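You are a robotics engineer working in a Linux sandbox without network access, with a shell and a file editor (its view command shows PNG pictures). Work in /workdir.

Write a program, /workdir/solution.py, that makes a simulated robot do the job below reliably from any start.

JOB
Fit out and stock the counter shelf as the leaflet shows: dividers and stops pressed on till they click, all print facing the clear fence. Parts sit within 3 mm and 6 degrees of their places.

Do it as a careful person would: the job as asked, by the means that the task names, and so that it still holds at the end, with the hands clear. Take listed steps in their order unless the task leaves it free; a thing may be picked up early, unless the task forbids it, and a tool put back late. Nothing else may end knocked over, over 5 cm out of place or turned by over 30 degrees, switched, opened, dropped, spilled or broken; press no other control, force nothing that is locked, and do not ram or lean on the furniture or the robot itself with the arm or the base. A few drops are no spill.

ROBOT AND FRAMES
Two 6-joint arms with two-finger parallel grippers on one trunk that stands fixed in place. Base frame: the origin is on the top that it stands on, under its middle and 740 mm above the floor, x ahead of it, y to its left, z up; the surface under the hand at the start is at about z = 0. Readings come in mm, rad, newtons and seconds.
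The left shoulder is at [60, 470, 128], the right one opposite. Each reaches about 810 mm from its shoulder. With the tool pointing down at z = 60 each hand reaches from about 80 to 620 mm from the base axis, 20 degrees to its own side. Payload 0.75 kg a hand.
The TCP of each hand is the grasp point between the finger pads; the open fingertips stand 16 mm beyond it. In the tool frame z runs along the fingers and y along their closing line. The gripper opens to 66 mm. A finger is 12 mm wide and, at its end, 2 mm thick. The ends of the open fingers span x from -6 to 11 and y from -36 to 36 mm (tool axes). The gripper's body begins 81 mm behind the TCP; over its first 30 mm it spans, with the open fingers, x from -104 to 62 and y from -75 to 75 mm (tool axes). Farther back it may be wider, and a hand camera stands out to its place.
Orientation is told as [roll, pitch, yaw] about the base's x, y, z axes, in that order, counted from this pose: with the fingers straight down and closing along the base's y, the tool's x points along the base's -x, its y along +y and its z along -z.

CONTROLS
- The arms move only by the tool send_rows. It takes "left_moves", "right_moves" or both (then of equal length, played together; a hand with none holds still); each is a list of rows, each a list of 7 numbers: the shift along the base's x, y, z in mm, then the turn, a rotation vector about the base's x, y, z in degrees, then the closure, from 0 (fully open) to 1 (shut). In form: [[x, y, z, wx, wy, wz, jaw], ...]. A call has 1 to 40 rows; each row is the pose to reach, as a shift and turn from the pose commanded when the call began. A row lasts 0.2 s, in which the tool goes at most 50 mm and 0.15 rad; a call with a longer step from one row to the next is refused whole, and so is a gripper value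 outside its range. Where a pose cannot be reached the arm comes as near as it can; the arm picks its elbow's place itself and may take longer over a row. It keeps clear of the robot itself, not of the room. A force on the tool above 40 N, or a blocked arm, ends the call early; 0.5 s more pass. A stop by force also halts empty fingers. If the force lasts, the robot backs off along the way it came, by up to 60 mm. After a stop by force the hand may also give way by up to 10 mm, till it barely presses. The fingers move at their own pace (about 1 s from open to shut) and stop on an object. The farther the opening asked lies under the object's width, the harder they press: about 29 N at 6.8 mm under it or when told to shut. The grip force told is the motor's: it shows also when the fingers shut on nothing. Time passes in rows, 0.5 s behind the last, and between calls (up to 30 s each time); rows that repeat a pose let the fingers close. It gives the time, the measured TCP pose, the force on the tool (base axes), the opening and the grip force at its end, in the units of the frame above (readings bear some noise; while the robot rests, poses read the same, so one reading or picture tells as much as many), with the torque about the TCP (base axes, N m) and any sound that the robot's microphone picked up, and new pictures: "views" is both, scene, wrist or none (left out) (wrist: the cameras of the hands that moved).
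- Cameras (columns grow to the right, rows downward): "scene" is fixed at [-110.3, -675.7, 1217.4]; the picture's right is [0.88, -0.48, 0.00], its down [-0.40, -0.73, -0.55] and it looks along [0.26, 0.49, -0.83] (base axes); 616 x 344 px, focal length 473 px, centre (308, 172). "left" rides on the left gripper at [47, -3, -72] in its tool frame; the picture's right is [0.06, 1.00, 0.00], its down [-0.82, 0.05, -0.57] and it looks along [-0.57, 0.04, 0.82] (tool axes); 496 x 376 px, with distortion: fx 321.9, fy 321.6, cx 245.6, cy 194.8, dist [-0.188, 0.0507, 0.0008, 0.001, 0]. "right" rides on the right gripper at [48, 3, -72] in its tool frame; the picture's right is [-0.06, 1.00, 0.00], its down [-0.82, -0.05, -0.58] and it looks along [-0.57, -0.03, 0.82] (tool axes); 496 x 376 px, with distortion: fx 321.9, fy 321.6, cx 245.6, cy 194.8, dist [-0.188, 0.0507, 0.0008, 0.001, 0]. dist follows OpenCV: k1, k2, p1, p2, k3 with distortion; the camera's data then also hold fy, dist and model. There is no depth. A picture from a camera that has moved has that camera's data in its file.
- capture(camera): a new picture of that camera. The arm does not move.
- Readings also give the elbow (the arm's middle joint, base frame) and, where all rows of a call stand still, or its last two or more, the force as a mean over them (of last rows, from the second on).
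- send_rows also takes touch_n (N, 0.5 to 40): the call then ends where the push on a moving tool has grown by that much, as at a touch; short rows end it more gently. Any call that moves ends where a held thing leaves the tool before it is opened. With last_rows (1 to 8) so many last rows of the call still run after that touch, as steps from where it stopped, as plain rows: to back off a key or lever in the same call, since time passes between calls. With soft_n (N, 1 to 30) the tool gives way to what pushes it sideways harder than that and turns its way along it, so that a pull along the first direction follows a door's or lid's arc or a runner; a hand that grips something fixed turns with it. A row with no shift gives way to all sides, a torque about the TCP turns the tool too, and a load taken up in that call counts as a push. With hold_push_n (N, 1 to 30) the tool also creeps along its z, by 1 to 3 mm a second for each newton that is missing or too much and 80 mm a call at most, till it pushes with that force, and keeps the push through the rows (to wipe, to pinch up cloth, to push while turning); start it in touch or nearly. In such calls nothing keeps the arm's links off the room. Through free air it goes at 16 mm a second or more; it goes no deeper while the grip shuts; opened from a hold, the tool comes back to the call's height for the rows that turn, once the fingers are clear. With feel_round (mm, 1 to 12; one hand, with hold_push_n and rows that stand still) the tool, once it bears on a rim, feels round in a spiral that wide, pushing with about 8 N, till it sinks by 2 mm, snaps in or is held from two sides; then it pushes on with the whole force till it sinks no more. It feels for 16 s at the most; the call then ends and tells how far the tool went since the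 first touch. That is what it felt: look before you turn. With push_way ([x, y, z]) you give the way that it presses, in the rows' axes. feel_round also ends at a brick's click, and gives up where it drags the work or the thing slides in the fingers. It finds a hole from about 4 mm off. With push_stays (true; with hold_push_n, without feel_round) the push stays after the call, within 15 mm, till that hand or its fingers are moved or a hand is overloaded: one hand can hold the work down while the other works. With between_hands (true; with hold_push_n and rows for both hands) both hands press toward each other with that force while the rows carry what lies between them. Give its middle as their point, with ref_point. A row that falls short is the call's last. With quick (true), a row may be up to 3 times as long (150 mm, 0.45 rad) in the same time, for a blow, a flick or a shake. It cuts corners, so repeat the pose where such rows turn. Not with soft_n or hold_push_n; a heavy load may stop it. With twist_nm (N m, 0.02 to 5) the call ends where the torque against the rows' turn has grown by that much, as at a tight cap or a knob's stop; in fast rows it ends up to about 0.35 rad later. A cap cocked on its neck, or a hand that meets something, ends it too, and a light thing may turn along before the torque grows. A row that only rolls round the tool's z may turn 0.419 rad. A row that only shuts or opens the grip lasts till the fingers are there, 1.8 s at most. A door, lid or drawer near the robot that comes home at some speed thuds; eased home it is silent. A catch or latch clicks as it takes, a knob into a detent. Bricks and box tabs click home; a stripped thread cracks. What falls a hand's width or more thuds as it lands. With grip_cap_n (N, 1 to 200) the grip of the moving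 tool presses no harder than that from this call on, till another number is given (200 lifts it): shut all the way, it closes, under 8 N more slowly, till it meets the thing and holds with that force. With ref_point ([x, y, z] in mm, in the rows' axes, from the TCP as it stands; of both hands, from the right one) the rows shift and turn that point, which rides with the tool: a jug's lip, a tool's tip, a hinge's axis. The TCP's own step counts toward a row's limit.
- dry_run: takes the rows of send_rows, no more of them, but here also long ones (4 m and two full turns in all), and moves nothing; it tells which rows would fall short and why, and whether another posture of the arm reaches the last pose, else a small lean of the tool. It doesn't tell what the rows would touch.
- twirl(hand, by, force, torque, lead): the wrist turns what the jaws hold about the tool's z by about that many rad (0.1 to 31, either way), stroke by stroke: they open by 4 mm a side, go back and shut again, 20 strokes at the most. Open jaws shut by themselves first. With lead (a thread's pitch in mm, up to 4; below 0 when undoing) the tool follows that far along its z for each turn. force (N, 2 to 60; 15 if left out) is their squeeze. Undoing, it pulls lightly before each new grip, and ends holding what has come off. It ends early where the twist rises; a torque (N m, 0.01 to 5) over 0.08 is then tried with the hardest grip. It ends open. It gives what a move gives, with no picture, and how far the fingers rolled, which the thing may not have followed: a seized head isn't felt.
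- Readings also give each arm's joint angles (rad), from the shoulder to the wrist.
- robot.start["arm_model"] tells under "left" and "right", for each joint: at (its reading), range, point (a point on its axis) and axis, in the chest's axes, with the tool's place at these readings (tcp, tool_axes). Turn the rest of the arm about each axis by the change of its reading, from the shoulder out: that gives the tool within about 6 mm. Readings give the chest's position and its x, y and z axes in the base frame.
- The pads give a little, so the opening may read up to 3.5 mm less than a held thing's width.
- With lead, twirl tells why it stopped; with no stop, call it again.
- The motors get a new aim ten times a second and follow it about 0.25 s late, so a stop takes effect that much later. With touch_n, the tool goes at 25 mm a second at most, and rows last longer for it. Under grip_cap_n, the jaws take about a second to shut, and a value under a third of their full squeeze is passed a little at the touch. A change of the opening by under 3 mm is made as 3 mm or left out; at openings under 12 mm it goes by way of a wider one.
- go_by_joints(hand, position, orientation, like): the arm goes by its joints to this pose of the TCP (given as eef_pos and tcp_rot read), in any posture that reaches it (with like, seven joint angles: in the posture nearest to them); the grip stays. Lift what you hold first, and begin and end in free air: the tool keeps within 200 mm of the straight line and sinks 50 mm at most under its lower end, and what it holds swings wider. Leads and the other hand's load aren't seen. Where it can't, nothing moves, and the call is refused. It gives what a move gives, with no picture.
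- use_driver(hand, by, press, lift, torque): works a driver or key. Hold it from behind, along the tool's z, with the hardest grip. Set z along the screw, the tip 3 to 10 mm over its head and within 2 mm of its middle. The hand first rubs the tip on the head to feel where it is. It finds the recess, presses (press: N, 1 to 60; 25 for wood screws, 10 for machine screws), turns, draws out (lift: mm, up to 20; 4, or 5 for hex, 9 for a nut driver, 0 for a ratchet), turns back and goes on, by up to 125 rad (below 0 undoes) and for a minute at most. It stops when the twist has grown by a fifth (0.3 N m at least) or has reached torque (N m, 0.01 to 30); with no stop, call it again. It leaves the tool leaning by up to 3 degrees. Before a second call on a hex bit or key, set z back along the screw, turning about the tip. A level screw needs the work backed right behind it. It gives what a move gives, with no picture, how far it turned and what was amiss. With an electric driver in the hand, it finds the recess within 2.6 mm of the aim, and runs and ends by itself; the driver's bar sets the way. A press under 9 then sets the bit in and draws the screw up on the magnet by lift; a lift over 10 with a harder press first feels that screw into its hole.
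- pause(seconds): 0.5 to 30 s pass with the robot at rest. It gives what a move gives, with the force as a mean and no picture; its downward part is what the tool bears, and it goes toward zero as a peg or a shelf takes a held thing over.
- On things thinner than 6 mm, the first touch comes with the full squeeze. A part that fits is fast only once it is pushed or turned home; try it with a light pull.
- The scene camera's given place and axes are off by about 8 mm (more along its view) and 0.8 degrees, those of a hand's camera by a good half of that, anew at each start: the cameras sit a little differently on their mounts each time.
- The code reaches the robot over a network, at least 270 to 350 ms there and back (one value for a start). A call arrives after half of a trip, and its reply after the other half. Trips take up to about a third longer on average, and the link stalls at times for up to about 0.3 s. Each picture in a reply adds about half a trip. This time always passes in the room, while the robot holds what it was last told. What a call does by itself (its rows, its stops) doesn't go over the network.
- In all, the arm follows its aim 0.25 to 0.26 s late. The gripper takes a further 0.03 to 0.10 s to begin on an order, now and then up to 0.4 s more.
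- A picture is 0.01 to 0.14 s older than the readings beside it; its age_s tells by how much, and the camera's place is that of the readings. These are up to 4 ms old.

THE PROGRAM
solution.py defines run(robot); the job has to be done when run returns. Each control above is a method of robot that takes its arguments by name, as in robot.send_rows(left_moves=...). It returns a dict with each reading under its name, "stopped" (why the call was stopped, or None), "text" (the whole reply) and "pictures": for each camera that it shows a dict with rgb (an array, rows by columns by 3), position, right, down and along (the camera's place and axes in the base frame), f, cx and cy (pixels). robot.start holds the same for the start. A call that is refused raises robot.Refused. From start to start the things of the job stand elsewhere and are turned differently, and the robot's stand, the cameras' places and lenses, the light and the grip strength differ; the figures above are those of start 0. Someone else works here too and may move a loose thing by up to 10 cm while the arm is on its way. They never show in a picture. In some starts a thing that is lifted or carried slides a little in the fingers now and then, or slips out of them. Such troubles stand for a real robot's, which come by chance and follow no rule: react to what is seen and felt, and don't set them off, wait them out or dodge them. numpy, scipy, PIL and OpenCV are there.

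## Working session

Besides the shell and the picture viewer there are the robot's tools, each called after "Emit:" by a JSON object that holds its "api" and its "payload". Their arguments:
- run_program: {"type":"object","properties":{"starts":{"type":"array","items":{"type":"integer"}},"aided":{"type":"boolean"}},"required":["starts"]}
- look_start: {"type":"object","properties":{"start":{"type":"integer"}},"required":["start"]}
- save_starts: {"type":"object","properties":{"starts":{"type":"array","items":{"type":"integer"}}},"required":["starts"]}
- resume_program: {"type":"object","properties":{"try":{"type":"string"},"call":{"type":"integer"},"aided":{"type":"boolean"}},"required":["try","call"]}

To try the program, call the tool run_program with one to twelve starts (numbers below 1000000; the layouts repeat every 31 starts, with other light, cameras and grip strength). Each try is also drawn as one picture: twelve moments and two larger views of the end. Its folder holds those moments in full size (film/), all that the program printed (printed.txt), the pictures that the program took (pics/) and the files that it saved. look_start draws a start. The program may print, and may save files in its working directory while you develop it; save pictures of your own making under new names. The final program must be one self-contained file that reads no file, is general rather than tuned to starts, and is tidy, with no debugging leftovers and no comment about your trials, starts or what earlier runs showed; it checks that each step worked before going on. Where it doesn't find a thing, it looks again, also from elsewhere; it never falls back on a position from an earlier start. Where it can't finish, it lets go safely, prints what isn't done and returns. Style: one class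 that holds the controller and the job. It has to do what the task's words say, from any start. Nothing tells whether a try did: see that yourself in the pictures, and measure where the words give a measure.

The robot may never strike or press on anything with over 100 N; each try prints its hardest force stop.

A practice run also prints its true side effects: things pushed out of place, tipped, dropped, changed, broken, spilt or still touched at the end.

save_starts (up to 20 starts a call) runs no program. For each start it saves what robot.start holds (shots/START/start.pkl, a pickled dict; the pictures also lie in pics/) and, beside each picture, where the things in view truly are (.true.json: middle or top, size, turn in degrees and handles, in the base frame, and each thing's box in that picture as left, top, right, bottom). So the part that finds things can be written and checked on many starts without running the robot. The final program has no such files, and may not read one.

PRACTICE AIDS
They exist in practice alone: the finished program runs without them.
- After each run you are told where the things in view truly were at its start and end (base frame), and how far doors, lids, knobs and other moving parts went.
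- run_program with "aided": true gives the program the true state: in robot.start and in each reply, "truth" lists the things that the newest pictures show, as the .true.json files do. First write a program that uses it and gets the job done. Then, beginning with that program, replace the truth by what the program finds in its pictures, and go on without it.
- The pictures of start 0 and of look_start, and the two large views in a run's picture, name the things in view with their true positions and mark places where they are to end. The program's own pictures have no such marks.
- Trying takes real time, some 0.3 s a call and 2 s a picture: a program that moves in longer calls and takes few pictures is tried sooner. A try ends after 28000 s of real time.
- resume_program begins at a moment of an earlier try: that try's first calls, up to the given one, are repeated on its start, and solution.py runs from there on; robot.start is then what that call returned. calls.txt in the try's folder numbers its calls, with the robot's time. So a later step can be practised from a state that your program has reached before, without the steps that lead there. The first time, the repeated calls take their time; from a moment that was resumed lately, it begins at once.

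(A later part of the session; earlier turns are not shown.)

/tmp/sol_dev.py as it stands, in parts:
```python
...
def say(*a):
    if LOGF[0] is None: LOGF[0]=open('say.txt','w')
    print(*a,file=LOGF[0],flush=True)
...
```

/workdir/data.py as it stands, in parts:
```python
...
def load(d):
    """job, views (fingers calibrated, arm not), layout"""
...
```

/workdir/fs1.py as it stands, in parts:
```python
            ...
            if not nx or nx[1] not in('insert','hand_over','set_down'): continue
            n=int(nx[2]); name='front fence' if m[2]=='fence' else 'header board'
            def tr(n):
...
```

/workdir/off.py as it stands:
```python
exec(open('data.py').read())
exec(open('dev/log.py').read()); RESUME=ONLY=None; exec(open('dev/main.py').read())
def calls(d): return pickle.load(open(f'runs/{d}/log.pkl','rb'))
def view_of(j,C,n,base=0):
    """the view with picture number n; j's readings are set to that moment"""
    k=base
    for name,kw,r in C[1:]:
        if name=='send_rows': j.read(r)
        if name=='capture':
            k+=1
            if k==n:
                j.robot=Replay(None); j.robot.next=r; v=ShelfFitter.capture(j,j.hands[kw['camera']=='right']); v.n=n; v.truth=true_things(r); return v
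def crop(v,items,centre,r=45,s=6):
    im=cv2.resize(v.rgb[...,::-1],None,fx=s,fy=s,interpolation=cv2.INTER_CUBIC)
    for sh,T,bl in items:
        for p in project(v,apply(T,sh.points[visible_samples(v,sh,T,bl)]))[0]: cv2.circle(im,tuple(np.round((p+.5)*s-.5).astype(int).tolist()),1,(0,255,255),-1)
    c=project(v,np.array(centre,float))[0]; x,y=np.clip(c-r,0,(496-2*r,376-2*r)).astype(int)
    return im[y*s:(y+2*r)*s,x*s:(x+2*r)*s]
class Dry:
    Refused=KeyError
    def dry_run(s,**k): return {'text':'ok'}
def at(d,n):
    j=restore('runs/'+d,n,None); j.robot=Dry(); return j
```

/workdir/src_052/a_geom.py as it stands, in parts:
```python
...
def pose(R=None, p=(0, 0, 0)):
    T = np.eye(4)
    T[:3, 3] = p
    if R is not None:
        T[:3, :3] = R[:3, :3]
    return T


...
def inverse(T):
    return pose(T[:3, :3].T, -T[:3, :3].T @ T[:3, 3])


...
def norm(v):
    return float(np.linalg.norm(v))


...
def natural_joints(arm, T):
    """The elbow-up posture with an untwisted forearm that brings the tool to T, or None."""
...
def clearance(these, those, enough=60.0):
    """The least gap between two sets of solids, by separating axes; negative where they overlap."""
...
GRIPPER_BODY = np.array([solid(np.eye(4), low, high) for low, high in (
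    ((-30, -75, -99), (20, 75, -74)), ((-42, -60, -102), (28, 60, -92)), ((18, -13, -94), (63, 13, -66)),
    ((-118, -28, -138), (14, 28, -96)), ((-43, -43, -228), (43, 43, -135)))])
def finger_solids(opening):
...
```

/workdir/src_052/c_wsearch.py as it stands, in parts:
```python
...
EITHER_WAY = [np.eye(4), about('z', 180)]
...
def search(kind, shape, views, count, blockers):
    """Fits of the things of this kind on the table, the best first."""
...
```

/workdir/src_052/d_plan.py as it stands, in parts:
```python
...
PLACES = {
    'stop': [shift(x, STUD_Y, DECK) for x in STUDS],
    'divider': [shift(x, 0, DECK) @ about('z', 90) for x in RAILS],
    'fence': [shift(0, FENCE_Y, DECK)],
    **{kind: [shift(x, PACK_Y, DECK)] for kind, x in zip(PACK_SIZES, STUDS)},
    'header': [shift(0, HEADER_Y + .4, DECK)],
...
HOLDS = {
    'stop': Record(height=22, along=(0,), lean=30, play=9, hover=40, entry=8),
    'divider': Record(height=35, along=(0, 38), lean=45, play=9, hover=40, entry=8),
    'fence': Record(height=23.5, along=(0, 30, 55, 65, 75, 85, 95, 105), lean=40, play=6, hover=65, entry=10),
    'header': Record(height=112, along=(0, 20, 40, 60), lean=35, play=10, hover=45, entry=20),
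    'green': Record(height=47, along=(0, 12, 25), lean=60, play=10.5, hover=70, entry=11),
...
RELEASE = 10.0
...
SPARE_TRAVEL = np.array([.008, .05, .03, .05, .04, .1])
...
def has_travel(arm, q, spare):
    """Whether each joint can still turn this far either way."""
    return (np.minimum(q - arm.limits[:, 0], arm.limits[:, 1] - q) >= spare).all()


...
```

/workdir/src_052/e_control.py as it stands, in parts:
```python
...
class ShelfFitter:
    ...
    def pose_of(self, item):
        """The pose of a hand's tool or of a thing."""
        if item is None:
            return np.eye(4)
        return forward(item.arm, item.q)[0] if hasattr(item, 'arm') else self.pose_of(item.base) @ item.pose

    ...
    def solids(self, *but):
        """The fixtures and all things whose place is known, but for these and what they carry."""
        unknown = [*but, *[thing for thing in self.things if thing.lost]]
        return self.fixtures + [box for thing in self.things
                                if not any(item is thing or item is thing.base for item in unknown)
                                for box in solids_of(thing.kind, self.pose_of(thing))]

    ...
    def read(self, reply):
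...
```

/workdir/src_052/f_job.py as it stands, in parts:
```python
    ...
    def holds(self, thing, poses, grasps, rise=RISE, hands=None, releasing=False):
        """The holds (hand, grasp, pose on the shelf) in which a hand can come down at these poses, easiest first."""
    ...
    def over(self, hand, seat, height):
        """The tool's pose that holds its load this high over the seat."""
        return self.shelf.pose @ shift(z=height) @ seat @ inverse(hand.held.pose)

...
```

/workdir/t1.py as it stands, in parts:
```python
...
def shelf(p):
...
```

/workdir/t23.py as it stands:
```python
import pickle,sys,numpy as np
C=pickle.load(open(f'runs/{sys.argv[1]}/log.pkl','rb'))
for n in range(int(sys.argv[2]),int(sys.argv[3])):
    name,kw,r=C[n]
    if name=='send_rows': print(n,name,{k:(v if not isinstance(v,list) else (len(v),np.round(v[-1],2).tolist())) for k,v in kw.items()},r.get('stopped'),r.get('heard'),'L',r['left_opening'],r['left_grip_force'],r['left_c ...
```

```bash
cd /workdir; sed -i "s/            n=int(nx\[2\]); name/            if int(nx[2])>=len(C): continue\n            n=int(nx[2]); name/" fs1.py; python3 fs1.py > o0.txt; grep ^fence o0.txt; grep ^header o0.txt | awk '{print $2,$6-$5,$8}' | sort -n | awk '{printf "%s/%s/%s ",$1,$2,$3}'
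```

```text
fence 0 041_start16 insert 40.0 77.0 2 2 36.2 33 
fence 55 046_start94 insert 17.0 53.0 0 1 36.0 33 80 tilt 1
fence 55 051_start123 insert 17.0 54.0 0 0 37.1 29  0 tilt 2
fence 75 044_start28 insert 25.0 58.0 0 1 32.8 30 79 tilt 3
fence 75 045_start60 insert 25.0 62.0 0 0 36.3 26 80 tilt 1
fence 75 046_start51 insert 25.0 61.0 0 1 36.9 27  0 tilt 1
fence 75 046_start90 insert 25.0 62.0 0 0 37.0 33 80 tilt 3
fence 75 051_start121 insert 25.0 64.0 0 0 38.2 32 80 tilt 4
fence 75 051_start122 insert 25.0 59.0 0 1 34.3 33 80 tilt 1
fence 80 053_start130 hand_over 75.0 112.0 90 90 37.8 29 6 tilt 53
fence 85 041_start14 hand_over 25.0 64.0 0 1 39.6 32 
fence 85 041_start15 insert 25.0 64.0 0 1 40.1 33 
fence 85 041_start17 hand_over 25.0 63.0 0 0 38.4 33 
fence 85 041_start18 insert 25.0 63.0 0 1 38.6 23 
fence 85 041_start19 insert 25.0 61.0 0 1 36.0 33 
fence 85 044_start21 hand_over 25.0 62.0 0 1 37.5 32 67 tilt 2
fence 85 044_start22 hand_over 25.0 64.0 0 1 39.5 33  4 tilt 5
fence 85 044_start23 insert 25.0 57.0 0 1 32.8 32  0 tilt 2
fence 85 044_start24 insert 25.0 63.0 0 1 37.0 30  0 tilt 1
fence 85 044_start25 insert 25.0 62.0 0 1 37.2 33  0 tilt 1
fence 85 044_start26 insert 25.0 64.0 0 1 40.0 33  0 tilt 0
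fence 85 044_start27 insert 25.0 62.0 0 0 36.8 29  0 tilt 1
fence 85 045_start61 hand_over 25.0 60.0 0 1 35.7 33 53 tilt 4
fence 85 045_start62 insert 25.0 62.0 0 1 38.5 33  1 tilt 1
fence 85 045_start70 insert 25.0 64.0 0 1 38.6 31  0 tilt 6
fence 85 045_start71 insert 25.0 62.0 0 1 38.4 23  0 tilt 1
fence 85 045_start74 insert 25.0 60.0 0 1 35.8 33 80 tilt 1
fence 85 046_start82 insert 25.0 64.0 0 1 38.6 20  0 tilt 1
fence 85 046_start93 insert 25.0 63.0 0 0 39.0 27  0 tilt 1
fence 85 046_start94 insert 25.0 62.0 0 1 37.1 33 
fence 85 046_start95 insert 25.0 62.0 0 1 37.2 33 80 tilt 1
fence 85 046_start96 insert 25.0 62.0 0 1 37.6 29 80 tilt 0
fence 85 046_start97 insert 25.0 59.0 0 0 34.4 23 80 tilt 3
fence 85 047_start100 insert 25.0 64.0 0 1 39.7 31  0 tilt 3
fence 85 047_start101 insert 25.0 66.0 0 1 40.0 29  0 tilt 1
fence 85 047_start102 insert 25.0 62.0 0 1 37.8 33  0 tilt 1
fence 85 047_start103 insert 25.0 62.0 0 1 37.6 27 80 tilt 1
fence 85 047_start104 insert 25.0 63.0 0 1 38.9 33 79 tilt 0
fence 85 047_start105 insert 25.0 61.0 0 0 36.3 33 80 tilt 0
fence 85 047_start106 insert 25.0 60.0 0 1 34.5 23  0 tilt 2
fence 85 047_start108 insert 25.0 62.0 0 0 37.9 29 80 tilt 3
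fence 85 047_start99 insert 25.0 63.0 0 1 37.7 29  0 tilt 1
fence 85 048_start103 insert 25.0 62.0 0 1 37.6 27 80 tilt 1
fence 85 048_start105 hand_over 25.0 59.0 0 1 35.3 32 70 tilt 2
fence 85 048_start107 hand_over 25.0 62.0 0 1 38.5 33 25 tilt 2
fence 85 048_start110 hand_over 25.0 64.0 0 0 40.0 33 41 tilt 4
fence 85 048_start111 insert 25.0 61.0 0 1 36.6 33  0 tilt 4
fence 85 048_start112 insert 25.0 61.0 0 0 36.5 25  1 tilt 1
fence 85 048_start113 insert 25.0 63.0 0 1 38.4 24  1 tilt 1
fence 85 048_start114 hand_over 25.0 63.0 0 0 38.6 33 67 tilt 3
fence 85 048_start115 hand_over 25.0 64.0 0 1 39.7 29  3 tilt 5
fence 85 048_start98 insert 25.0 64.0 0 1 39.2 33 80 tilt 3
fence 85 051_start117 insert 25.0 62.0 0 1 36.7 33  0 tilt 3
fence 85 051_start118 insert 25.0 62.0 0 1 36.8 29  1 tilt 2
fence 85 051_start119 insert 25.0 64.0 0 1 39.6 33  1 tilt 0
fence 85 051_start120 insert 25.0 62.0 0 1 37.2 33  0 tilt 4
fence 85 051_start123 hand_over 25.0 62.0 0 1 37.7 29 
fence 85 051_start124 insert 25.0 63.0 0 1 39.2 29  0 tilt 1
fence 85 051_start125 insert 25.0 62.0 0 1 37.0 33 80 tilt 0
fence 85 051_start126 insert 25.0 63.0 0 1 38.1 27 80 tilt 0
fence 85 051_start127 insert 25.0 62.0 0 1 37.1 33 80 tilt 0
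fence 85 053_start122 insert 25.0 66.0 0 1 39.9 33 80 tilt 1
fence 85 053_start125 insert 25.0 48.0 0 10 34.8 33 0 tilt 10
fence 85 053_start128 insert 25.0 62.0 0 0 36.3 33 80 tilt 3
fence 85 053_start129 insert 25.0 64.0 0 1 39.5 28 80 tilt 3
fence 85 053_start130 insert 25.0 48.0 0 10 36.6 29 
fence 85 053_start131 insert 25.0 63.0 0 0 38.4 29  0 tilt 2
fence 85 053_start132 insert 25.0 64.0 0 0 38.6 30  0 tilt 2
fence 85 053_start133 insert 25.0 63.0 0 1 38.6 30  0 tilt 1
fence 85 053_start134 insert 25.0 62.0 0 3 37.6 32 80 tilt 2
fence 85 053_start135 insert 34.0 70.0 4 4 35.7 23  0 tilt 4
fence 85 053_start136 insert 25.0 61.0 0 1 36.1 27 79 tilt 0
fence 85 053_start137 insert 25.0 60.0 0 1 35.7 33  0 tilt 1
fence 95 041_start16 hand_over 25.0 62.0 0 1 36.7 33 
fence 105 045_start47 hand_over 25.0 62.0 0 1 37.2 34 47 tilt 2
fence 105 048_start109 hand_over 25.0 63.0 0 0 37.2 34 47 tilt 3
0/34/1 0/34/1 0/35/0 0/35/0 0/35/0 0/35/0 0/35/0 0/35/1 0/35/1 0/35/1 0/35/2 0/35/2 0/36/0 0/36/0 0/36/0 0/36/0 0/36/0 0/36/1 0/36/1 0/37/0 0/37/0 0/37/0 0/37/0 0/37/1 0/37/1 0/37/2 0/38/0 0/38/0 0/38/0 0/38/0 0/38/0 0/38/0 0/39/0 0/39/0 0/39/0 0/39/0 0/39/0 0/39/1 0/40/0 0/40/0 0/40/0 0/40/0 0/40/0 0/40/2 0/40/2 0/41/0 0/41/0 0/41/0 0/41/0 0/41/1 0/41/2 0/41/2 0/42/0 20/35/0 20/39/1 20/40/0 20/42/0 40/21/5 40/35/1 40/36/0 40/36/0 40/36/1 40/37/0 40/39/0 40/40/1 40/40/1 40/41/1 60/40/0 60/41/0 60/41/0 60/42/0 
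```

```bash
cd /workdir; for r in 125 130 134 122 128 131; do echo "## $r"; grep -A7 -m1 "pick_up(.* fence" runs/053_start$r/say.txt | cut -c1-150; done; python3 t23.py 053_start130 455 469
```

```text
## 125
pick_up(right fence g(x85 c5.3)) #542 t871 r578
  refit holder v97r 0.67/208 [-0.7 -0.8  2.8] [ 0.2 -1.2 -0.2] 
  refit fence v97r 0.67/62 [-2.   0.  -0.6] [0.2 5.2 0.1] 
  refit holder v98r 0.73/182 [ 1.9  2.7 -2.6] [-0.7  1.2  0.2] 
  refit fence v98r 0.57/51 [ 0.8  0.  -0.4] [ 0.2  0.3 -0.3] 
insert(right [  0 -64  18]) #554 t901 r589
  refit shelf v99r 0.72/509 [ 1.3 -0.6 -0.1] [0.2 0.1 0. ] 
  refit fence v99r 0.79/33 [ 0.7 -0.1 -0.4] [-0.4  0.  -0.5] 
## 130
pick_up(right fence g(x85 c5.3)) #455 t823 r552
  refit holder v97r 0.77/197 [0.8 1.6 2.5] [ 0.  -0.5 -0.1] 
  refit fence v97r 0.72/57 [-1.2  0.2 -0.7] [0.7 3.6 0. ] 
  refit holder v98r 0.73/160 [ 0.6  1.6 -1.1] [-0.5  0.5  0.1] 
  refit fence v98r 0.57/49 [ 0.4 -0.8 -0.3] [ 0.1  0.  -0.2] 
insert(right [  0 -64  18]) #467 t851 r560
  send right False stopped in row 14 (right hand): the held thing left the tool; the commanded pose is now the measured one None [0.2 0.2 1.7]  #468
  TROUBLE the right hand has not got through
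## 134
pick_up(right fence g(x85 c5.3)) #487 t950 r627
  refit holder v110r 0.81/140 [ 3.8 -6.6  0.7] [ 0.   0.  -0.7] 
  refit fence v110r 0.72/60 [-0.  -0.1 -0.5] [ 0.2  0.9 -0.1] 
  refit holder v111r 0.80/176 [-3.2  6.   0.3] [-0.2 -0.1  1. ] 
  refit fence v111r 0.81/45 [ 0.1 -0.5 -0.5] [ 0.3 -1.   0. ] 
  refit holder v112r 0.81/139 [ 0.5 -0.  -0.1] [ 0.   0.1 -0.1] 
  refit fence v112r 0.73/57 [-0.3 -0.3 -0.3] [ 0.1  2.1 -0.1] 
insert(right [  0 -64  18]) #505 t986 r641
## 122
pick_up(right fence g(x85 c5.3)) #475 t810 r593
  refit holder v96r 0.73/178 [-1.1  2.1  0.9] [-0.2 -0.1  0.1] 
  refit fence v96r 0.65/47 [ 0.3 -0.1 -0.4] [ 0.2 -0.5 -0. ] 
  refit holder v97r 0.79/151 [ 1.  -0.1 -0.3] [-0.2  0.3 -0.2] 
  refit fence v97r 0.72/49 [-0.1  0.1  0.1] [-0.1  0.   0. ] 
insert(right [  0 -64  18]) #488 t843 r604
  refit shelf v98r 0.68/343 [-1.2  2.6 -2.3] [-0.2 -0.5 -0. ] 
  refit fence v98r 0.55/62 [ 0.5  0.2 -0.2] [-0.1  0.4 -0.2] 
## 128
pick_up(right fence g(x-85 c5.3)) #459 t857 r629
  refit holder v99r 0.85/143 [0.6 0.3 0.9] [ 0.3  0.1 -0.1] 
  refit fence v99r 0.98/51 [-0.  -0.2  0.1] [ 0.  -0.1  0. ] 
  refit holder v100r 0.83/133 [-0.  -0.3 -0.3] [ 0.2  0.  -0. ] 
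  refit fence v100r 0.98/49 [ 0. -0.  0.] [ 0. -0.  0.] 
insert(right [  0 -64  18]) #473 t885 r639
  refit shelf v101r 0.74/433 [ 1.   2.3 -0.8] [-0.2  0.4  0.2] 
  refit fence v101r 0.82/32 [ 0.1 -0.1 -0.6] [ 0.  -0.  -0.1] 
## 131
pick_up(right fence g(x85 c5.3)) #414 t805 r536
  refit holder v98r 0.78/140 [-0.3 -4.9 -0.1] [-0.1  0.6  0.2] 
  refit fence v98r 0.68/51 [ 0.1  0.  -0. ] [ 0.   0.  -0.1] 
  refit holder v99r 0.77/146 [0.2 5.5 0.4] [0.1 0.2 0.1] 
  refit fence v99r 0.66/45 [0.1 0.3 0.1] [-0.1  0.1 -0.1] 
  refit holder v100r 0.84/128 [ 0.2 -0.2 -0.2] [-0.1 -0.  -0.1] 
  refit fence v100r 0.77/47 [0.  0.2 0.1] [-0.1  0.  -0. ] 
insert(right [  0 -64  18]) #426 t837 r548
455 send_rows {'left_moves': (5, [0.83, -2.61, 52.04, -1.39, -0.54, -0.16, 0.8])} None None L 13.9 0.1 [-0.3, -0.6, -1.4] R 66.0 0.1 [0.3, 1.8, 0.2] [186.9, -141.7, 195.8]
456 send_rows {'left_moves': (17, [59.15, 500.87, 221.47, 0.4, -1.29, 8.68, 0.8])} None None L 13.9 0.1 [2.3, 0.7, 2.5] R 66.0 0.0 [-0.5, 0.6, -0.1] [186.7, -141.8, 195.9]
457 send_rows {'right_moves': (26, [257.97, -160.45, -118.13, 15.1, 62.06, -143.75, 0.0])} None None L 13.9 0.0 [1.5, 0.1, 1.9] R 66.0 0.1 [-0.6, -3.5, 3.3] [450.8, -308.2, 83.0]
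458 send_rows {'right_moves': (2, [0.0, 0.0, 0.0, 0.0, 0.0, 0.0, 0.77])} None None L 13.9 0.0 [1.9, -0.4, 1.3] R 15.7 0.8 [1.6, -3.3, 2.5] [450.3, -307.7, 81.7]
460 send_rows {'right_moves': (3, [1.36, 2.07, -4.53, 2.19, 1.84, 0.81, 0.77])} None None L 13.9 0.0 [2.0, 0.0, 1.1] R 15.5 0.0 [-3.7, -0.3, -0.2] [440.7, -296.3, 72.3]
461 send_rows {'right_moves': (2, [7.77, -7.03, 1.94, -0.37, -0.94, -1.41, 0.77])} None None L 13.9 0.0 [1.9, -0.8, 0.6] R 15.5 0.1 [-3.1, -0.2, -0.6] [447.1, -302.9, 73.4]
463 send_rows {'right_moves': (5, [-3.85, 1.01, -30.1, 0.03, 1.03, 0.27, 0.77])} None None L 13.9 0.0 [1.3, 0.3, 0.7] R 15.5 0.1 [1.9, 1.3, 1.1] [448.3, -302.5, 49.7]
464 send_rows {'right_moves': (2, [-2.37, 1.44, -3.21, -0.39, 0.49, -0.14, 0.77])} None None L 13.9 0.0 [1.5, 0.8, 1.2] R 15.5 0.0 [0.8, -0.5, 1.6] [447.4, -303.1, 46.4]
465 send_rows {'right_moves': (2, [0.0, 0.0, 0.0, 0.0, 0.0, 0.0, 1.0]), 'grip_cap_n': 200} None None L 13.9 0.0 [1.2, 0.5, 0.6] R 3.0 28.9 [-0.3, -1.3, 1.8] [446.7, -303.3, 45.9]
466 send_rows {'right_moves': (2, [0.0, 0.0, 0.0, 0.0, 0.0, 0.0, 1.0])} None None L 13.9 0.0 [1.3, 0.0, 0.8] R 2.9 28.7 [0.7, 0.1, 2.9] [446.7, -303.3, 45.8]
467 send_rows {'right_moves': (6, [3.98, 0.62, 50.87, 0.27, -1.55, 0.04, 1.0])} None None L 13.9 0.0 [1.6, -0.8, 1.2] R 2.9 28.8 [0.0, 1.0, -4.1] [444.4, -301.8, 82.4]
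468 send_rows {'right_moves': (14, [-261.87, 201.43, 24.99, -4.03, -4.87, -3.95, 1.0])} stopped in row 14 (right hand): the held thing left the tool; the commanded pose is now the measured one None L 13.9 0.1 [1.9, -0.6, 0.0] R 0.0 20.1 [0.2, 0.2, 1.7] [190.4, -99.1, 122.7]
```

```bash
cd /workdir; awk '/^== fence/{c++} c==1' runs/053_start125/say.txt | sed -n 8,75p | cut -c1-170
```

```text
insert(right [  0 -64  18]) #554 t901 r589
  refit shelf v99r 0.72/509 [ 1.3 -0.6 -0.1] [0.2 0.1 0. ] 
  refit fence v99r 0.79/33 [ 0.7 -0.1 -0.4] [-0.4  0.  -0.5] 
  measure None [  0.3 -63.1 105.5] [  0.8   1.8 179.4] true [ -3.7 -62.3  93. ] yaw -180 tilt 10
  register(view100 shelf) -> True 0.75/681
  refit fence v100l 0.72/170 [  0.4  -3.2 -13.3] [-9.7 -1.1 -0.1] 
  panel [ -3.4 -62.6  90.6] tilt 10.6 true [ -4.8 -61.3  92. ] yaw -180 tilt 10
  glide 1 [-0.2 -2.4 21. ] yaw -0.23 F [0.8 1.1 0.6]
  refit shelf v102r 0.74/322 [ 0.2 -0.5  0.7] [0.5 0.1 0. ] 
  register(view101 shelf) -> True 0.70/1094
  refit fence v102r 0.71/211 [-0.9 -1.6 -4.7] [-3.1  1.6  0.4] 
  measure view101 [ -2.1 -65.8  50.5] [  -5.5    1.5 -179.8] true [ -2.6 -65.2  51. ] yaw -180 tilt 3
    glide 1 [ 0.5 -0.8 14.6] yaw -0.03 F [ 2.7  2.2 -0.2]
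    settle 3 [ 0.2 -0.2 14.4] yaw -0.01 F [1.1 0.2 8.7]
    glide 1 [ 1.7 -3.9 16.6] yaw -0.23 F [ 0.3 -0.1 22. ]
    press (7, 0) [-4.2  0.6  9.8] yaw 0.39 F [ 3.4  2.6 12.5]
    press (7, 2) [-1.  -0.9 11.6] yaw 0.28 F [-1.5  0.5 25.5]
    press (7, 3.5) [-1.9  0.  11.2] yaw 0.34 F [-1.   0.8 23.2]
  enter(right [  0 -64  18] 0) -> False
  glide 1 [-2.   0.3 12.4] yaw 0.07 F [-0.4  0.2  1. ]
  refit shelf v104r 0.73/314 [-0.4 -0.3 -0.8] [-0.2  0.1  0.1] 
  register(view103 shelf) -> True 0.76/1178
  refit fence v104r 0.72/197 [-0.3  0.1  0.4] [0.5 0.9 0. ] 
  measure view103 [ -1.1 -64.3  49.3] [ -0.3  -2.3 179.7] true [ -1.6 -64.2  50. ] yaw -180 tilt 1
    glide 1 [ 3.3 -2.2 23.3] yaw 0.33 F [2.8 0.2 6.6]
    settle 1 [ 3.5 -5.6 23. ] yaw -0.45 F [ 2.  -3.7 18.1]
    glide 1 [ 8.  -9.7 27.2] yaw 0.06 F [ 2.5 -5.  36.5]
    press (7, 0) [ 1.7  4.9 16.9] yaw 1.04 F [ 3.4  2.2 16.8]
    press (7, 2) [ 4.1  2.2 19. ] yaw 1.13 F [-0.3 -2.6 30.6]
    press (7, 3.5) [ 4.5  3.2 17.8] yaw 1.28 F [ 1.2 -2.8 28.8]
  enter(right [  0 -64  18] 1) -> False
  glide 1 [ 0.8  3.2 14.2] yaw 0.12 F [0.1 0.2 3.1]
  refit shelf v106r 0.67/311 [-0.2 -0.2  0.3] [0.1 0.1 0.1] 
  register(view105 shelf) -> True 0.75/1023
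  refit fence v106r 0.72/182 [ 0.1 -0.3 -0.1] [-0.2 -1.1  0. ] 
  measure view105 [  0.2 -61.   48.6] [  0.2   1.7 179.9] true [  0.2 -61.1  49. ] yaw -180 tilt 0
    glide 1 [-3.5  5.3 13.8] yaw -0.14 F [-1.1 -1.7 -1.3]
    settle 8 [-3.8 -1.1 19.3] yaw -0.16 F [ 1.   0.7 -2. ]
    glide 1 [-1.5 -0.2 11.7] yaw 0.23 F [ 0.8 -0.9  3. ]
    press (7, 0) [-6.3  3.5  5.6] yaw 0.84 F [0.9 0.6 4.2]
    glide 1 [-1.8 -0.2  2.4] yaw -0.26 F [-1.1 -1.9  0.7]
    glide 1 [ 2.1 -2.3 14.4] yaw 0.20 F [-1.4 -6.8 23.6]
  enter(right [  0 -64  18] -1) -> True
    refit shelf v108r 0.69/301 [-0.3  0.4 -0.5] [ 0.1 -0.2 -0.4] 
    register(view107 shelf) -> True 0.70/1114
    refit fence v108r 0.76/174 [-0.8 -1.  -4.1] [-2.5  0.9  0.3] 
    measure view107 [  0.9 -65.8  45.4] [  -3.2   -0.6 -179.1] true [  1.4 -65.   46. ] yaw -179 tilt 2
  push_home(right [  0 -64  18] ) -> False
  glide 1 [ 2.3  1.6 21.1] yaw 0.38 F [3.3 3.5 1.5]
  refit shelf v110r 0.69/312 [ 0.4 -0.1  0.2] [-0.1  0.   0.1] 
  register(view109 shelf) -> True 0.73/1262
  refit fence v110r 0.71/269 [ 0.4  0.3 -0.2] [-0.3  0.1 -0.2] 
  measure view109 [  2.1 -62.4  55.9] [  0.2   0.8 179.8] true [  2.2 -62.   56. ] yaw -180 tilt 0
    send right False stopped in row 5 (right hand): the force on the tool passed its limit at 41 N (the readings are from after the stop); the commanded pose is now the m
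    press (7, 0) [-2.1  1.7 24.1] yaw 0.81 F [1.1 0.3 3. ]
    press (7, 2) [ 3.8  1.3 27.5] yaw 1.01 F [-0.3  1.4 13.4]
    press (7, 3.5) [ 2.2 -0.8 27.1] yaw 0.78 F [-1.5  0.7 10.5]
  enter(right [  0 -66  18] 1) -> False
  glide 1 [ 0.5 -1.5 21.2] yaw -0.02 F [-1.7 -1.1 11.4]
  refit shelf v112r 0.73/331 [-0.2 -0.2 -0.3] [-0.  -0.2 -0.1] 
  register(view111 shelf) -> True 0.75/1207
  refit fence v112r 0.69/209 [ 0.  -0.  -0.4] [-0.4 -0.2 -0. ] 
  measure view111 [  1.  -66.   56.1] [  -0.4   -1.4 -180. ] true [  1.5 -66.   56. ] yaw -180 tilt 1
    glide 1 [-4.4  1.9 14.4] yaw -0.03 F [ 0.9  0.  -0.6]
    settle 8 [-3.3  4.1 19.6] yaw 0.55 F [ 2.8  2.5 -1.8]
    glide 1 [-2.3 -0.4 15.4] yaw -0.00 F [ 0.2 -1.  15.8]
    press (7, 0) [-6.8  1.8 11. ] yaw 0.00 F [0.8 1.6 9.7]
    press (7, 2) [-4.4  0.6 12.1] yaw 0.19 F [ 0.6  2.7 17.9]
```

```bash
cd /workdir; cat > q8.py <<'E'
import sys,re
from off import *
# would the hold still be admitted at the second measure of each insert?
for d in sorted(sum([glob.glob(f'runs/{a}*') for a in sys.argv[1:]],[])):
    L=open(d+'/say.txt').read().split('\n'); out=[]
    for i,l in enumerate(L):
        if l.startswith('insert'):
            blk=list(itertools.takewhile(lambda x:x.startswith(' '),L[i+1:]))
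            ns=[int(m[1]) for x in blk if (m:=re.search(r'refit \w+ v(\d+)',x))]
            ms=sorted(n for n in set(ns) if os.path.exists(f'{d}/m{n}.pkl'))
            if len(ms)<2: continue
            j=ShelfFitter.__new__(ShelfFitter); vars(j).update(pickle.load(open(f'{d}/m{ms[1]}.pkl','rb'))[0]); j.robot=Dry()
            h=[h for h in j.hands if h.held][0]; th=h.held; rel=inverse(j.shelf.pose)@j.pose_of(th)
            seat=min((p@w for p in PLACES[th.kind] for w in EITHER_WAY),key=lambda T:norm(T[:3,:3]-rel[:3,:3])*100+norm(T[:2,3]-rel[:2,3]))
            T=j.over(h,seat,0); S=np.array(j.solids(th))
            q=natural_joints(h.arm,T)
            ok=bool(j.holds(th,[j.shelf.pose@seat],[h.grasp],HOLDS[th.kind].hover,[h],True))
            fails=sum('-> False' in x and ('enter' in x or 'push_home' in x) for x in blk)
            if not ok or fails>1: out.append(f'{th.kind}:{ok} fails{fails} fing{clearance(T@finger_solids(h.grasp.width+RELEASE),S):.1f} body{clearance(T@GRIPPER_BODY,S):.1f} q{q is not None and has_travel(h.arm,q,SPARE_TRAVEL)}')
    print(d[5:],out,flush=True)
E
python3 q8.py 053 051 048
```

```text
048_start103 ['header:True fails3 fing53.1 body55.3 qTrue']
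048_start105 []
048_start107 ['fence:False fails1 fing1.0 body38.5 qTrue']
048_start109 []
048_start110 []
048_start111 ['header:False fails1 fing53.0 body60.0 qTrue']
048_start112 []
048_start113 ['header:True fails5 fing54.8 body60.0 qTrue']
048_start114 ['fence:False fails0 fing2.0 body41.4 qTrue']
048_start115 ['fence:False fails0 fing5.4 body40.3 qFalse']
048_start116 ['stop:False fails0 fing13.7 body59.9 qTrue']
048_start98 ['fence:True fails6 fing5.3 body39.8 qTrue', 'fence:True fails6 fing11.2 body49.6 qTrue', 'fence:False fails1 fing-2.6 body26.7 qTrue']
051_start117 ['red:True fails2 fing10.7 body43.4 qTrue', 'header:True fails2 fing53.4 body60.0 qTrue']
051_start118 ['divider:False fails0 fing5.4 body52.4 qTrue']
051_start119 []
051_start120 ['header:True fails4 fing57.6 body60.0 qTrue']
051_start121 ['fence:False fails0 fing1.3 body20.3 qTrue', 'header:False fails1 fing52.7 body60.0 qTrue']
051_start122 ['fence:False fails0 fing2.3 body33.8 qTrue', 'header:True fails2 fing51.2 body60.0 qTrue']
051_start123 ['stop:False fails0 fing14.6 body43.9 qTrue']
051_start124 []
051_start125 ['header:False fails0 fing51.3 body60.0 qTrue']
051_start126 []
051_start127 ['header:True fails2 fing51.1 body45.5 qTrue']
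051_start129 []
053_start122 ['blue:False fails0 fing22.8 body60.0 qTrue', 'green:False fails0 fing2.3 body38.5 qTrue']
053_start125 ['stop:False fails0 fing15.8 body60.0 qTrue', 'fence:False fails6 fing-4.4 body-14.6 qTrue']
053_start128 ['header:True fails3 fing56.8 body60.0 qTrue']
053_start129 ['header:True fails2 fing60.0 body60.0 qTrue']
053_start130 ['fence:False fails0 fing0.3 body42.2 qTrue', 'header:True fails4 fing54.7 body60.0 qTrue']
053_start131 []
053_start132 []
053_start133 ['blue:False fails0 fing24.8 body60.0 qTrue']
053_start134 []
053_start135 []
053_start136 []
053_start137 []
```

```bash
cd /workdir; for r in 053_start130 051_start120; do echo "## $r"; awk '/^== header/{c++} c>=1' runs/$r/say.txt | grep -v -E "refit|register" | cut -c1-150 | sed -n 5,48p; done
```

```text
## 053_start130
insert(right [ 0 67 18]) #827 t1529 r1086
  measure None [ -1.3  70.6 131.1] [ 0.1  0.2 -0.5] true [ -2.1  70.5 132. ] yaw -1 tilt 0
  panel [ -2.   71.1 132.7] tilt 0.6 true [ -3.   70.4 132. ] yaw -1 tilt 1
  glide 1 [ 0.4  1.9 27.5] yaw -0.27 F [3.3 6.2 1.9]
  measure view178 [  0.4  67.3 113.5] [0.2 0.1 0. ] true [ -0.4  66.8 114. ] yaw 0 tilt 0
    glide 1 [-2.3  0.6 28.1] yaw 0.05 F [ 1.5  1.5 -0.2]
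    settle 8 [ 0.6  0.5 23.9] yaw -0.14 F [ 0.8 -0.4 -2.6]
    glide 1 [-2.4 -0.3 19.5] yaw -0.06 F [4.  6.7 0.9]
    press (7, 0) [ 0.9 -1.1 19.6] yaw 0.05 F [1.  0.8 0.2]
    press (7, 2) [ 1.3 -1.8 19.9] yaw 0.05 F [ 1.5  2.  -0.1]
    press (7, 3.5) [ 1.4 -0.6 21.1] yaw 0.23 F [1.2 1.9 0.3]
  enter(right [ 0 67 18] 0) -> False
  glide 1 [-0.8 -0.1 29.9] yaw 0.11 F [-3.2 -6.3 -3.3]
  measure view181 [ -1.3  66.3 116.4] [0.  0.6 0.1] true [ -1.4  66.6 116. ] yaw 0 tilt 1
    glide 1 [-4.5  0.2 26.7] yaw 0.11 F [3.4 7.2 1.1]
    settle 8 [-4.1 -2.  27.5] yaw 0.35 F [ 1.1  2.1 -1.6]
    glide 1 [-3.7 -0.  18. ] yaw -0.27 F [3.3 5.7 0.6]
    press (7, 0) [-1.5 -0.3 15.9] yaw -0.27 F [1.  3.6 0.6]
    glide 1 [-0.2 -1.4 14.9] yaw -0.04 F [4.2 6.8 2. ]
    glide 1 [ 2.7 -1.1 11.2] yaw 0.09 F [-2.5 -3.6 -2.1]
  enter(right [ 0 67 18] 1) -> True
    glide 1 [ 2.7 -0.4  8.8] yaw -0.03 F [-2.5 -4.  -2.6]
    glide 1 [2.1 0.6 8.3] yaw 0.19 F [ 1.   1.3 -0.8]
    measure view183 [ 0.8 67.2 93.8] [-0.2  0.9  0.1] true [ 0.5 66.9 94. ] yaw 0 tilt 1
  push_home(right [ 0 67 18] ) -> False
  glide 1 [ 2.7  3.3 25.8] yaw -0.13 F [-3.8 -7.  -3. ]
  measure view186 [  0.8  70.6 111.3] [ 0.1 -0.1 -0.1] true [  0.1  69.9 111. ] yaw 0 tilt 0
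    glide 1 [ 4.4 -1.  28.4] yaw -0.08 F [-4.1 -6.2 -4.5]
    settle 8 [ 6.8  0.4 25.7] yaw -0.20 F [ 0.4 -0.3 -1. ]
    glide 1 [ 2.3 -0.6 19.1] yaw -0.16 F [5.1 7.1 0.9]
    press (7, 0) [ 4.4 -1.5 18.5] yaw -0.12 F [ 1.2  0.6 -0.7]
    press (7, 2) [ 6.1 -1.3 18.8] yaw -0.18 F [-1.6 -5.4 -2.7]
    press (7, 3.5) [ 5.3 -0.9 17.7] yaw -0.16 F [ 0.9  0.5 -1.1]
  enter(right [ 0 67 18] -1) -> False
  glide 1 [-1.8 -0.2 29.4] yaw -0.17 F [4.7 7.  2.1]
  measure view189 [ -1.2  66.7 115.9] [ 0.3  0.1 -0.2] true [ -1.4  66.6 116. ] yaw 0 tilt 0
    glide 1 [-4.2  2.1 28.5] yaw 0.15 F [3.7 6.8 0.9]
    settle 4 [-3.3  1.6 29.8] yaw 0.03 F [2.7 6.3 0.6]
    glide 1 [-5.9  2.4 20.3] yaw 0.18 F [3.  4.5 8. ]
    press (7, 0) [-4.9  1.3 20.4] yaw 0.23 F [-0.8 -0.7  4.1]
    press (7, 2) [-2.2  2.6 20.2] yaw 0.12 F [1.5 0.3 9.1]
    press (7, 3.5) [-1.9  2.9 20.2] yaw 0.12 F [ 0.1  2.2 12.3]
  enter(right [ 0 68 18] 1) -> False
  glide 1 [ 2.1  2.5 27.3] yaw -0.24 F [-3.4 -6.9 -3.2]
## 051_start120
insert(right [ 0 67 18]) #702 t1203 r881
  measure None [ -1.   68.2 128.6] [ 0.7 -0.6 -0.6] true [ -2.  68. 128.] yaw 0 tilt 1
  panel [ -0.3  68.6 128.1] tilt 1.5 true [ -1.  68. 128.] yaw 0 tilt 1
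  glide 1 [ 1.6  0.9 29.3] yaw -0.11 F [3.7 4.1 0.5]
  measure view150 [  1.6  66.7 116. ] [ 0.  -0.2 -0.2] true [  1.  67. 116.] yaw 0 tilt 0
    glide 1 [-1.  -0.3 25. ] yaw 0.09 F [ 0.6 -0.9  1.3]
    settle 8 [-1.1  1.1 23.6] yaw 0.20 F [0.5 1.6 0.9]
    glide 1 [-1.3  0.4 19.7] yaw -0.20 F [3.1 2.5 2.6]
    press (7, 0) [-0.2  0.5 19.5] yaw -0.32 F [2.4 4.2 2.5]
    press (7, 2) [ 3.  -0.9 19. ] yaw -0.21 F [-0.2 -1.8 -1.7]
    press (7, 3.5) [ 2.6 -0.2 18.6] yaw -0.21 F [ 1.6  1.3 -0.2]
  enter(right [ 0 67 18] 0) -> False
  glide 1 [ 0.4 -0.1 26.2] yaw -0.03 F [-2.7 -3.3 -1.1]
  measure view153 [ -0.5  67.4 112. ] [0.1 0.9 0.1] true [ -1.  67. 112.] yaw 0 tilt 1
    glide 1 [-3.8  0.1 27.6] yaw 0.23 F [3.6 3.6 0.5]
    settle 0 [-3.8  0.1 27.6] yaw 0.23 F [3.6 3.6 0.5]
    glide 1 [-3.5 -0.  17.1] yaw -0.46 F [ 4.5  3.1 -0.1]
    glide 1 [ 1.7  0.  17.6] yaw 0.11 F [3.6 4.3 0.9]
    glide 1 [ 2.  -1.1 11. ] yaw 0.11 F [-1.8 -2.4 -0.8]
  enter(right [ 0 67 18] 1) -> True
    glide 1 [ 2.1 -0.6  9.6] yaw 0.05 F [-4.2 -3.5 -1.8]
    glide 1 [ 1.1 -0.   4.5] yaw -0.18 F [-1.7 -2.1  0. ]
    glide 1 [-0.1  1.4  0.2] yaw -0.12 F [3.3 3.1 3.2]
    measure view155 [ 1.7 69.6 86.3] [ 1.4 -1.  -0.4] true [-1. 67. 86.] yaw 0 tilt 1
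  push_home(right [ 0 67 18] ) -> False
  glide 1 [-2.3  0.5 27.7] yaw -0.42 F [-2.  -3.  -2.2]
  measure view158 [ -3.9  66.7 114.3] [-1.3  1.3 -0.2] true [ -4.  67. 115.] yaw 0 tilt 2
    glide 1 [ 4.3 -1.7 25.9] yaw 0.12 F [-4.  -4.4 -2.9]
    settle 1 [ 4.1 -0.3 26.9] yaw 0.01 F [-3.1 -3.4 -1.7]
    glide 1 [ 1.8  1.4 23.3] yaw 0.00 F [3.2 3.6 2.6]
    press (7, 0) [ 5.6 -1.8 23.4] yaw -0.11 F [-0.8 -0.2 -1.5]
    press (7, 2) [ 5.2 -0.2 23.4] yaw -0.05 F [0.7 0.7 0.9]
    press (7, 3.5) [ 7.  -0.7 23.4] yaw -0.17 F [-1.4 -2.8 -1.3]
  enter(right [ 0 67 18] -1) -> False
  glide 1 [ 0.2 -0.4 26.6] yaw 0.14 F [ 3.5  4.2 -0.2]
  measure view161 [  1.   67.5 112.9] [0.3 1.  0.1] true [  0.  67. 113.] yaw 0 tilt 1
    glide 1 [-3.4  1.5 28.4] yaw 0.22 F [3.1 5.1 1.1]
    settle 8 [-3.4  1.4 28.6] yaw -0.01 F [2.6 3.1 0.9]
    glide 1 [-6.4  1.  20.2] yaw 0.33 F [1.8 3.1 5. ]
    press (7, 0) [-5.5 -0.8 19.6] yaw 0.39 F [-0.9  0.1  1.9]
    press (7, 2) [-6.2 -2.3 19.2] yaw 0.50 F [0.3 1.9 3.5]
    press (7, 3.5) [-2.9 -0.5 14. ] yaw 0.38 F [-0.9  0.3 -0.3]
    glide 1 [-0.6 -1.1 16.1] yaw 0.38 F [3.9 6.2 0.4]
    glide 1 [ 1.6 -0.1 12.9] yaw -0.03 F [-3.1 -1.4 -0.7]
```

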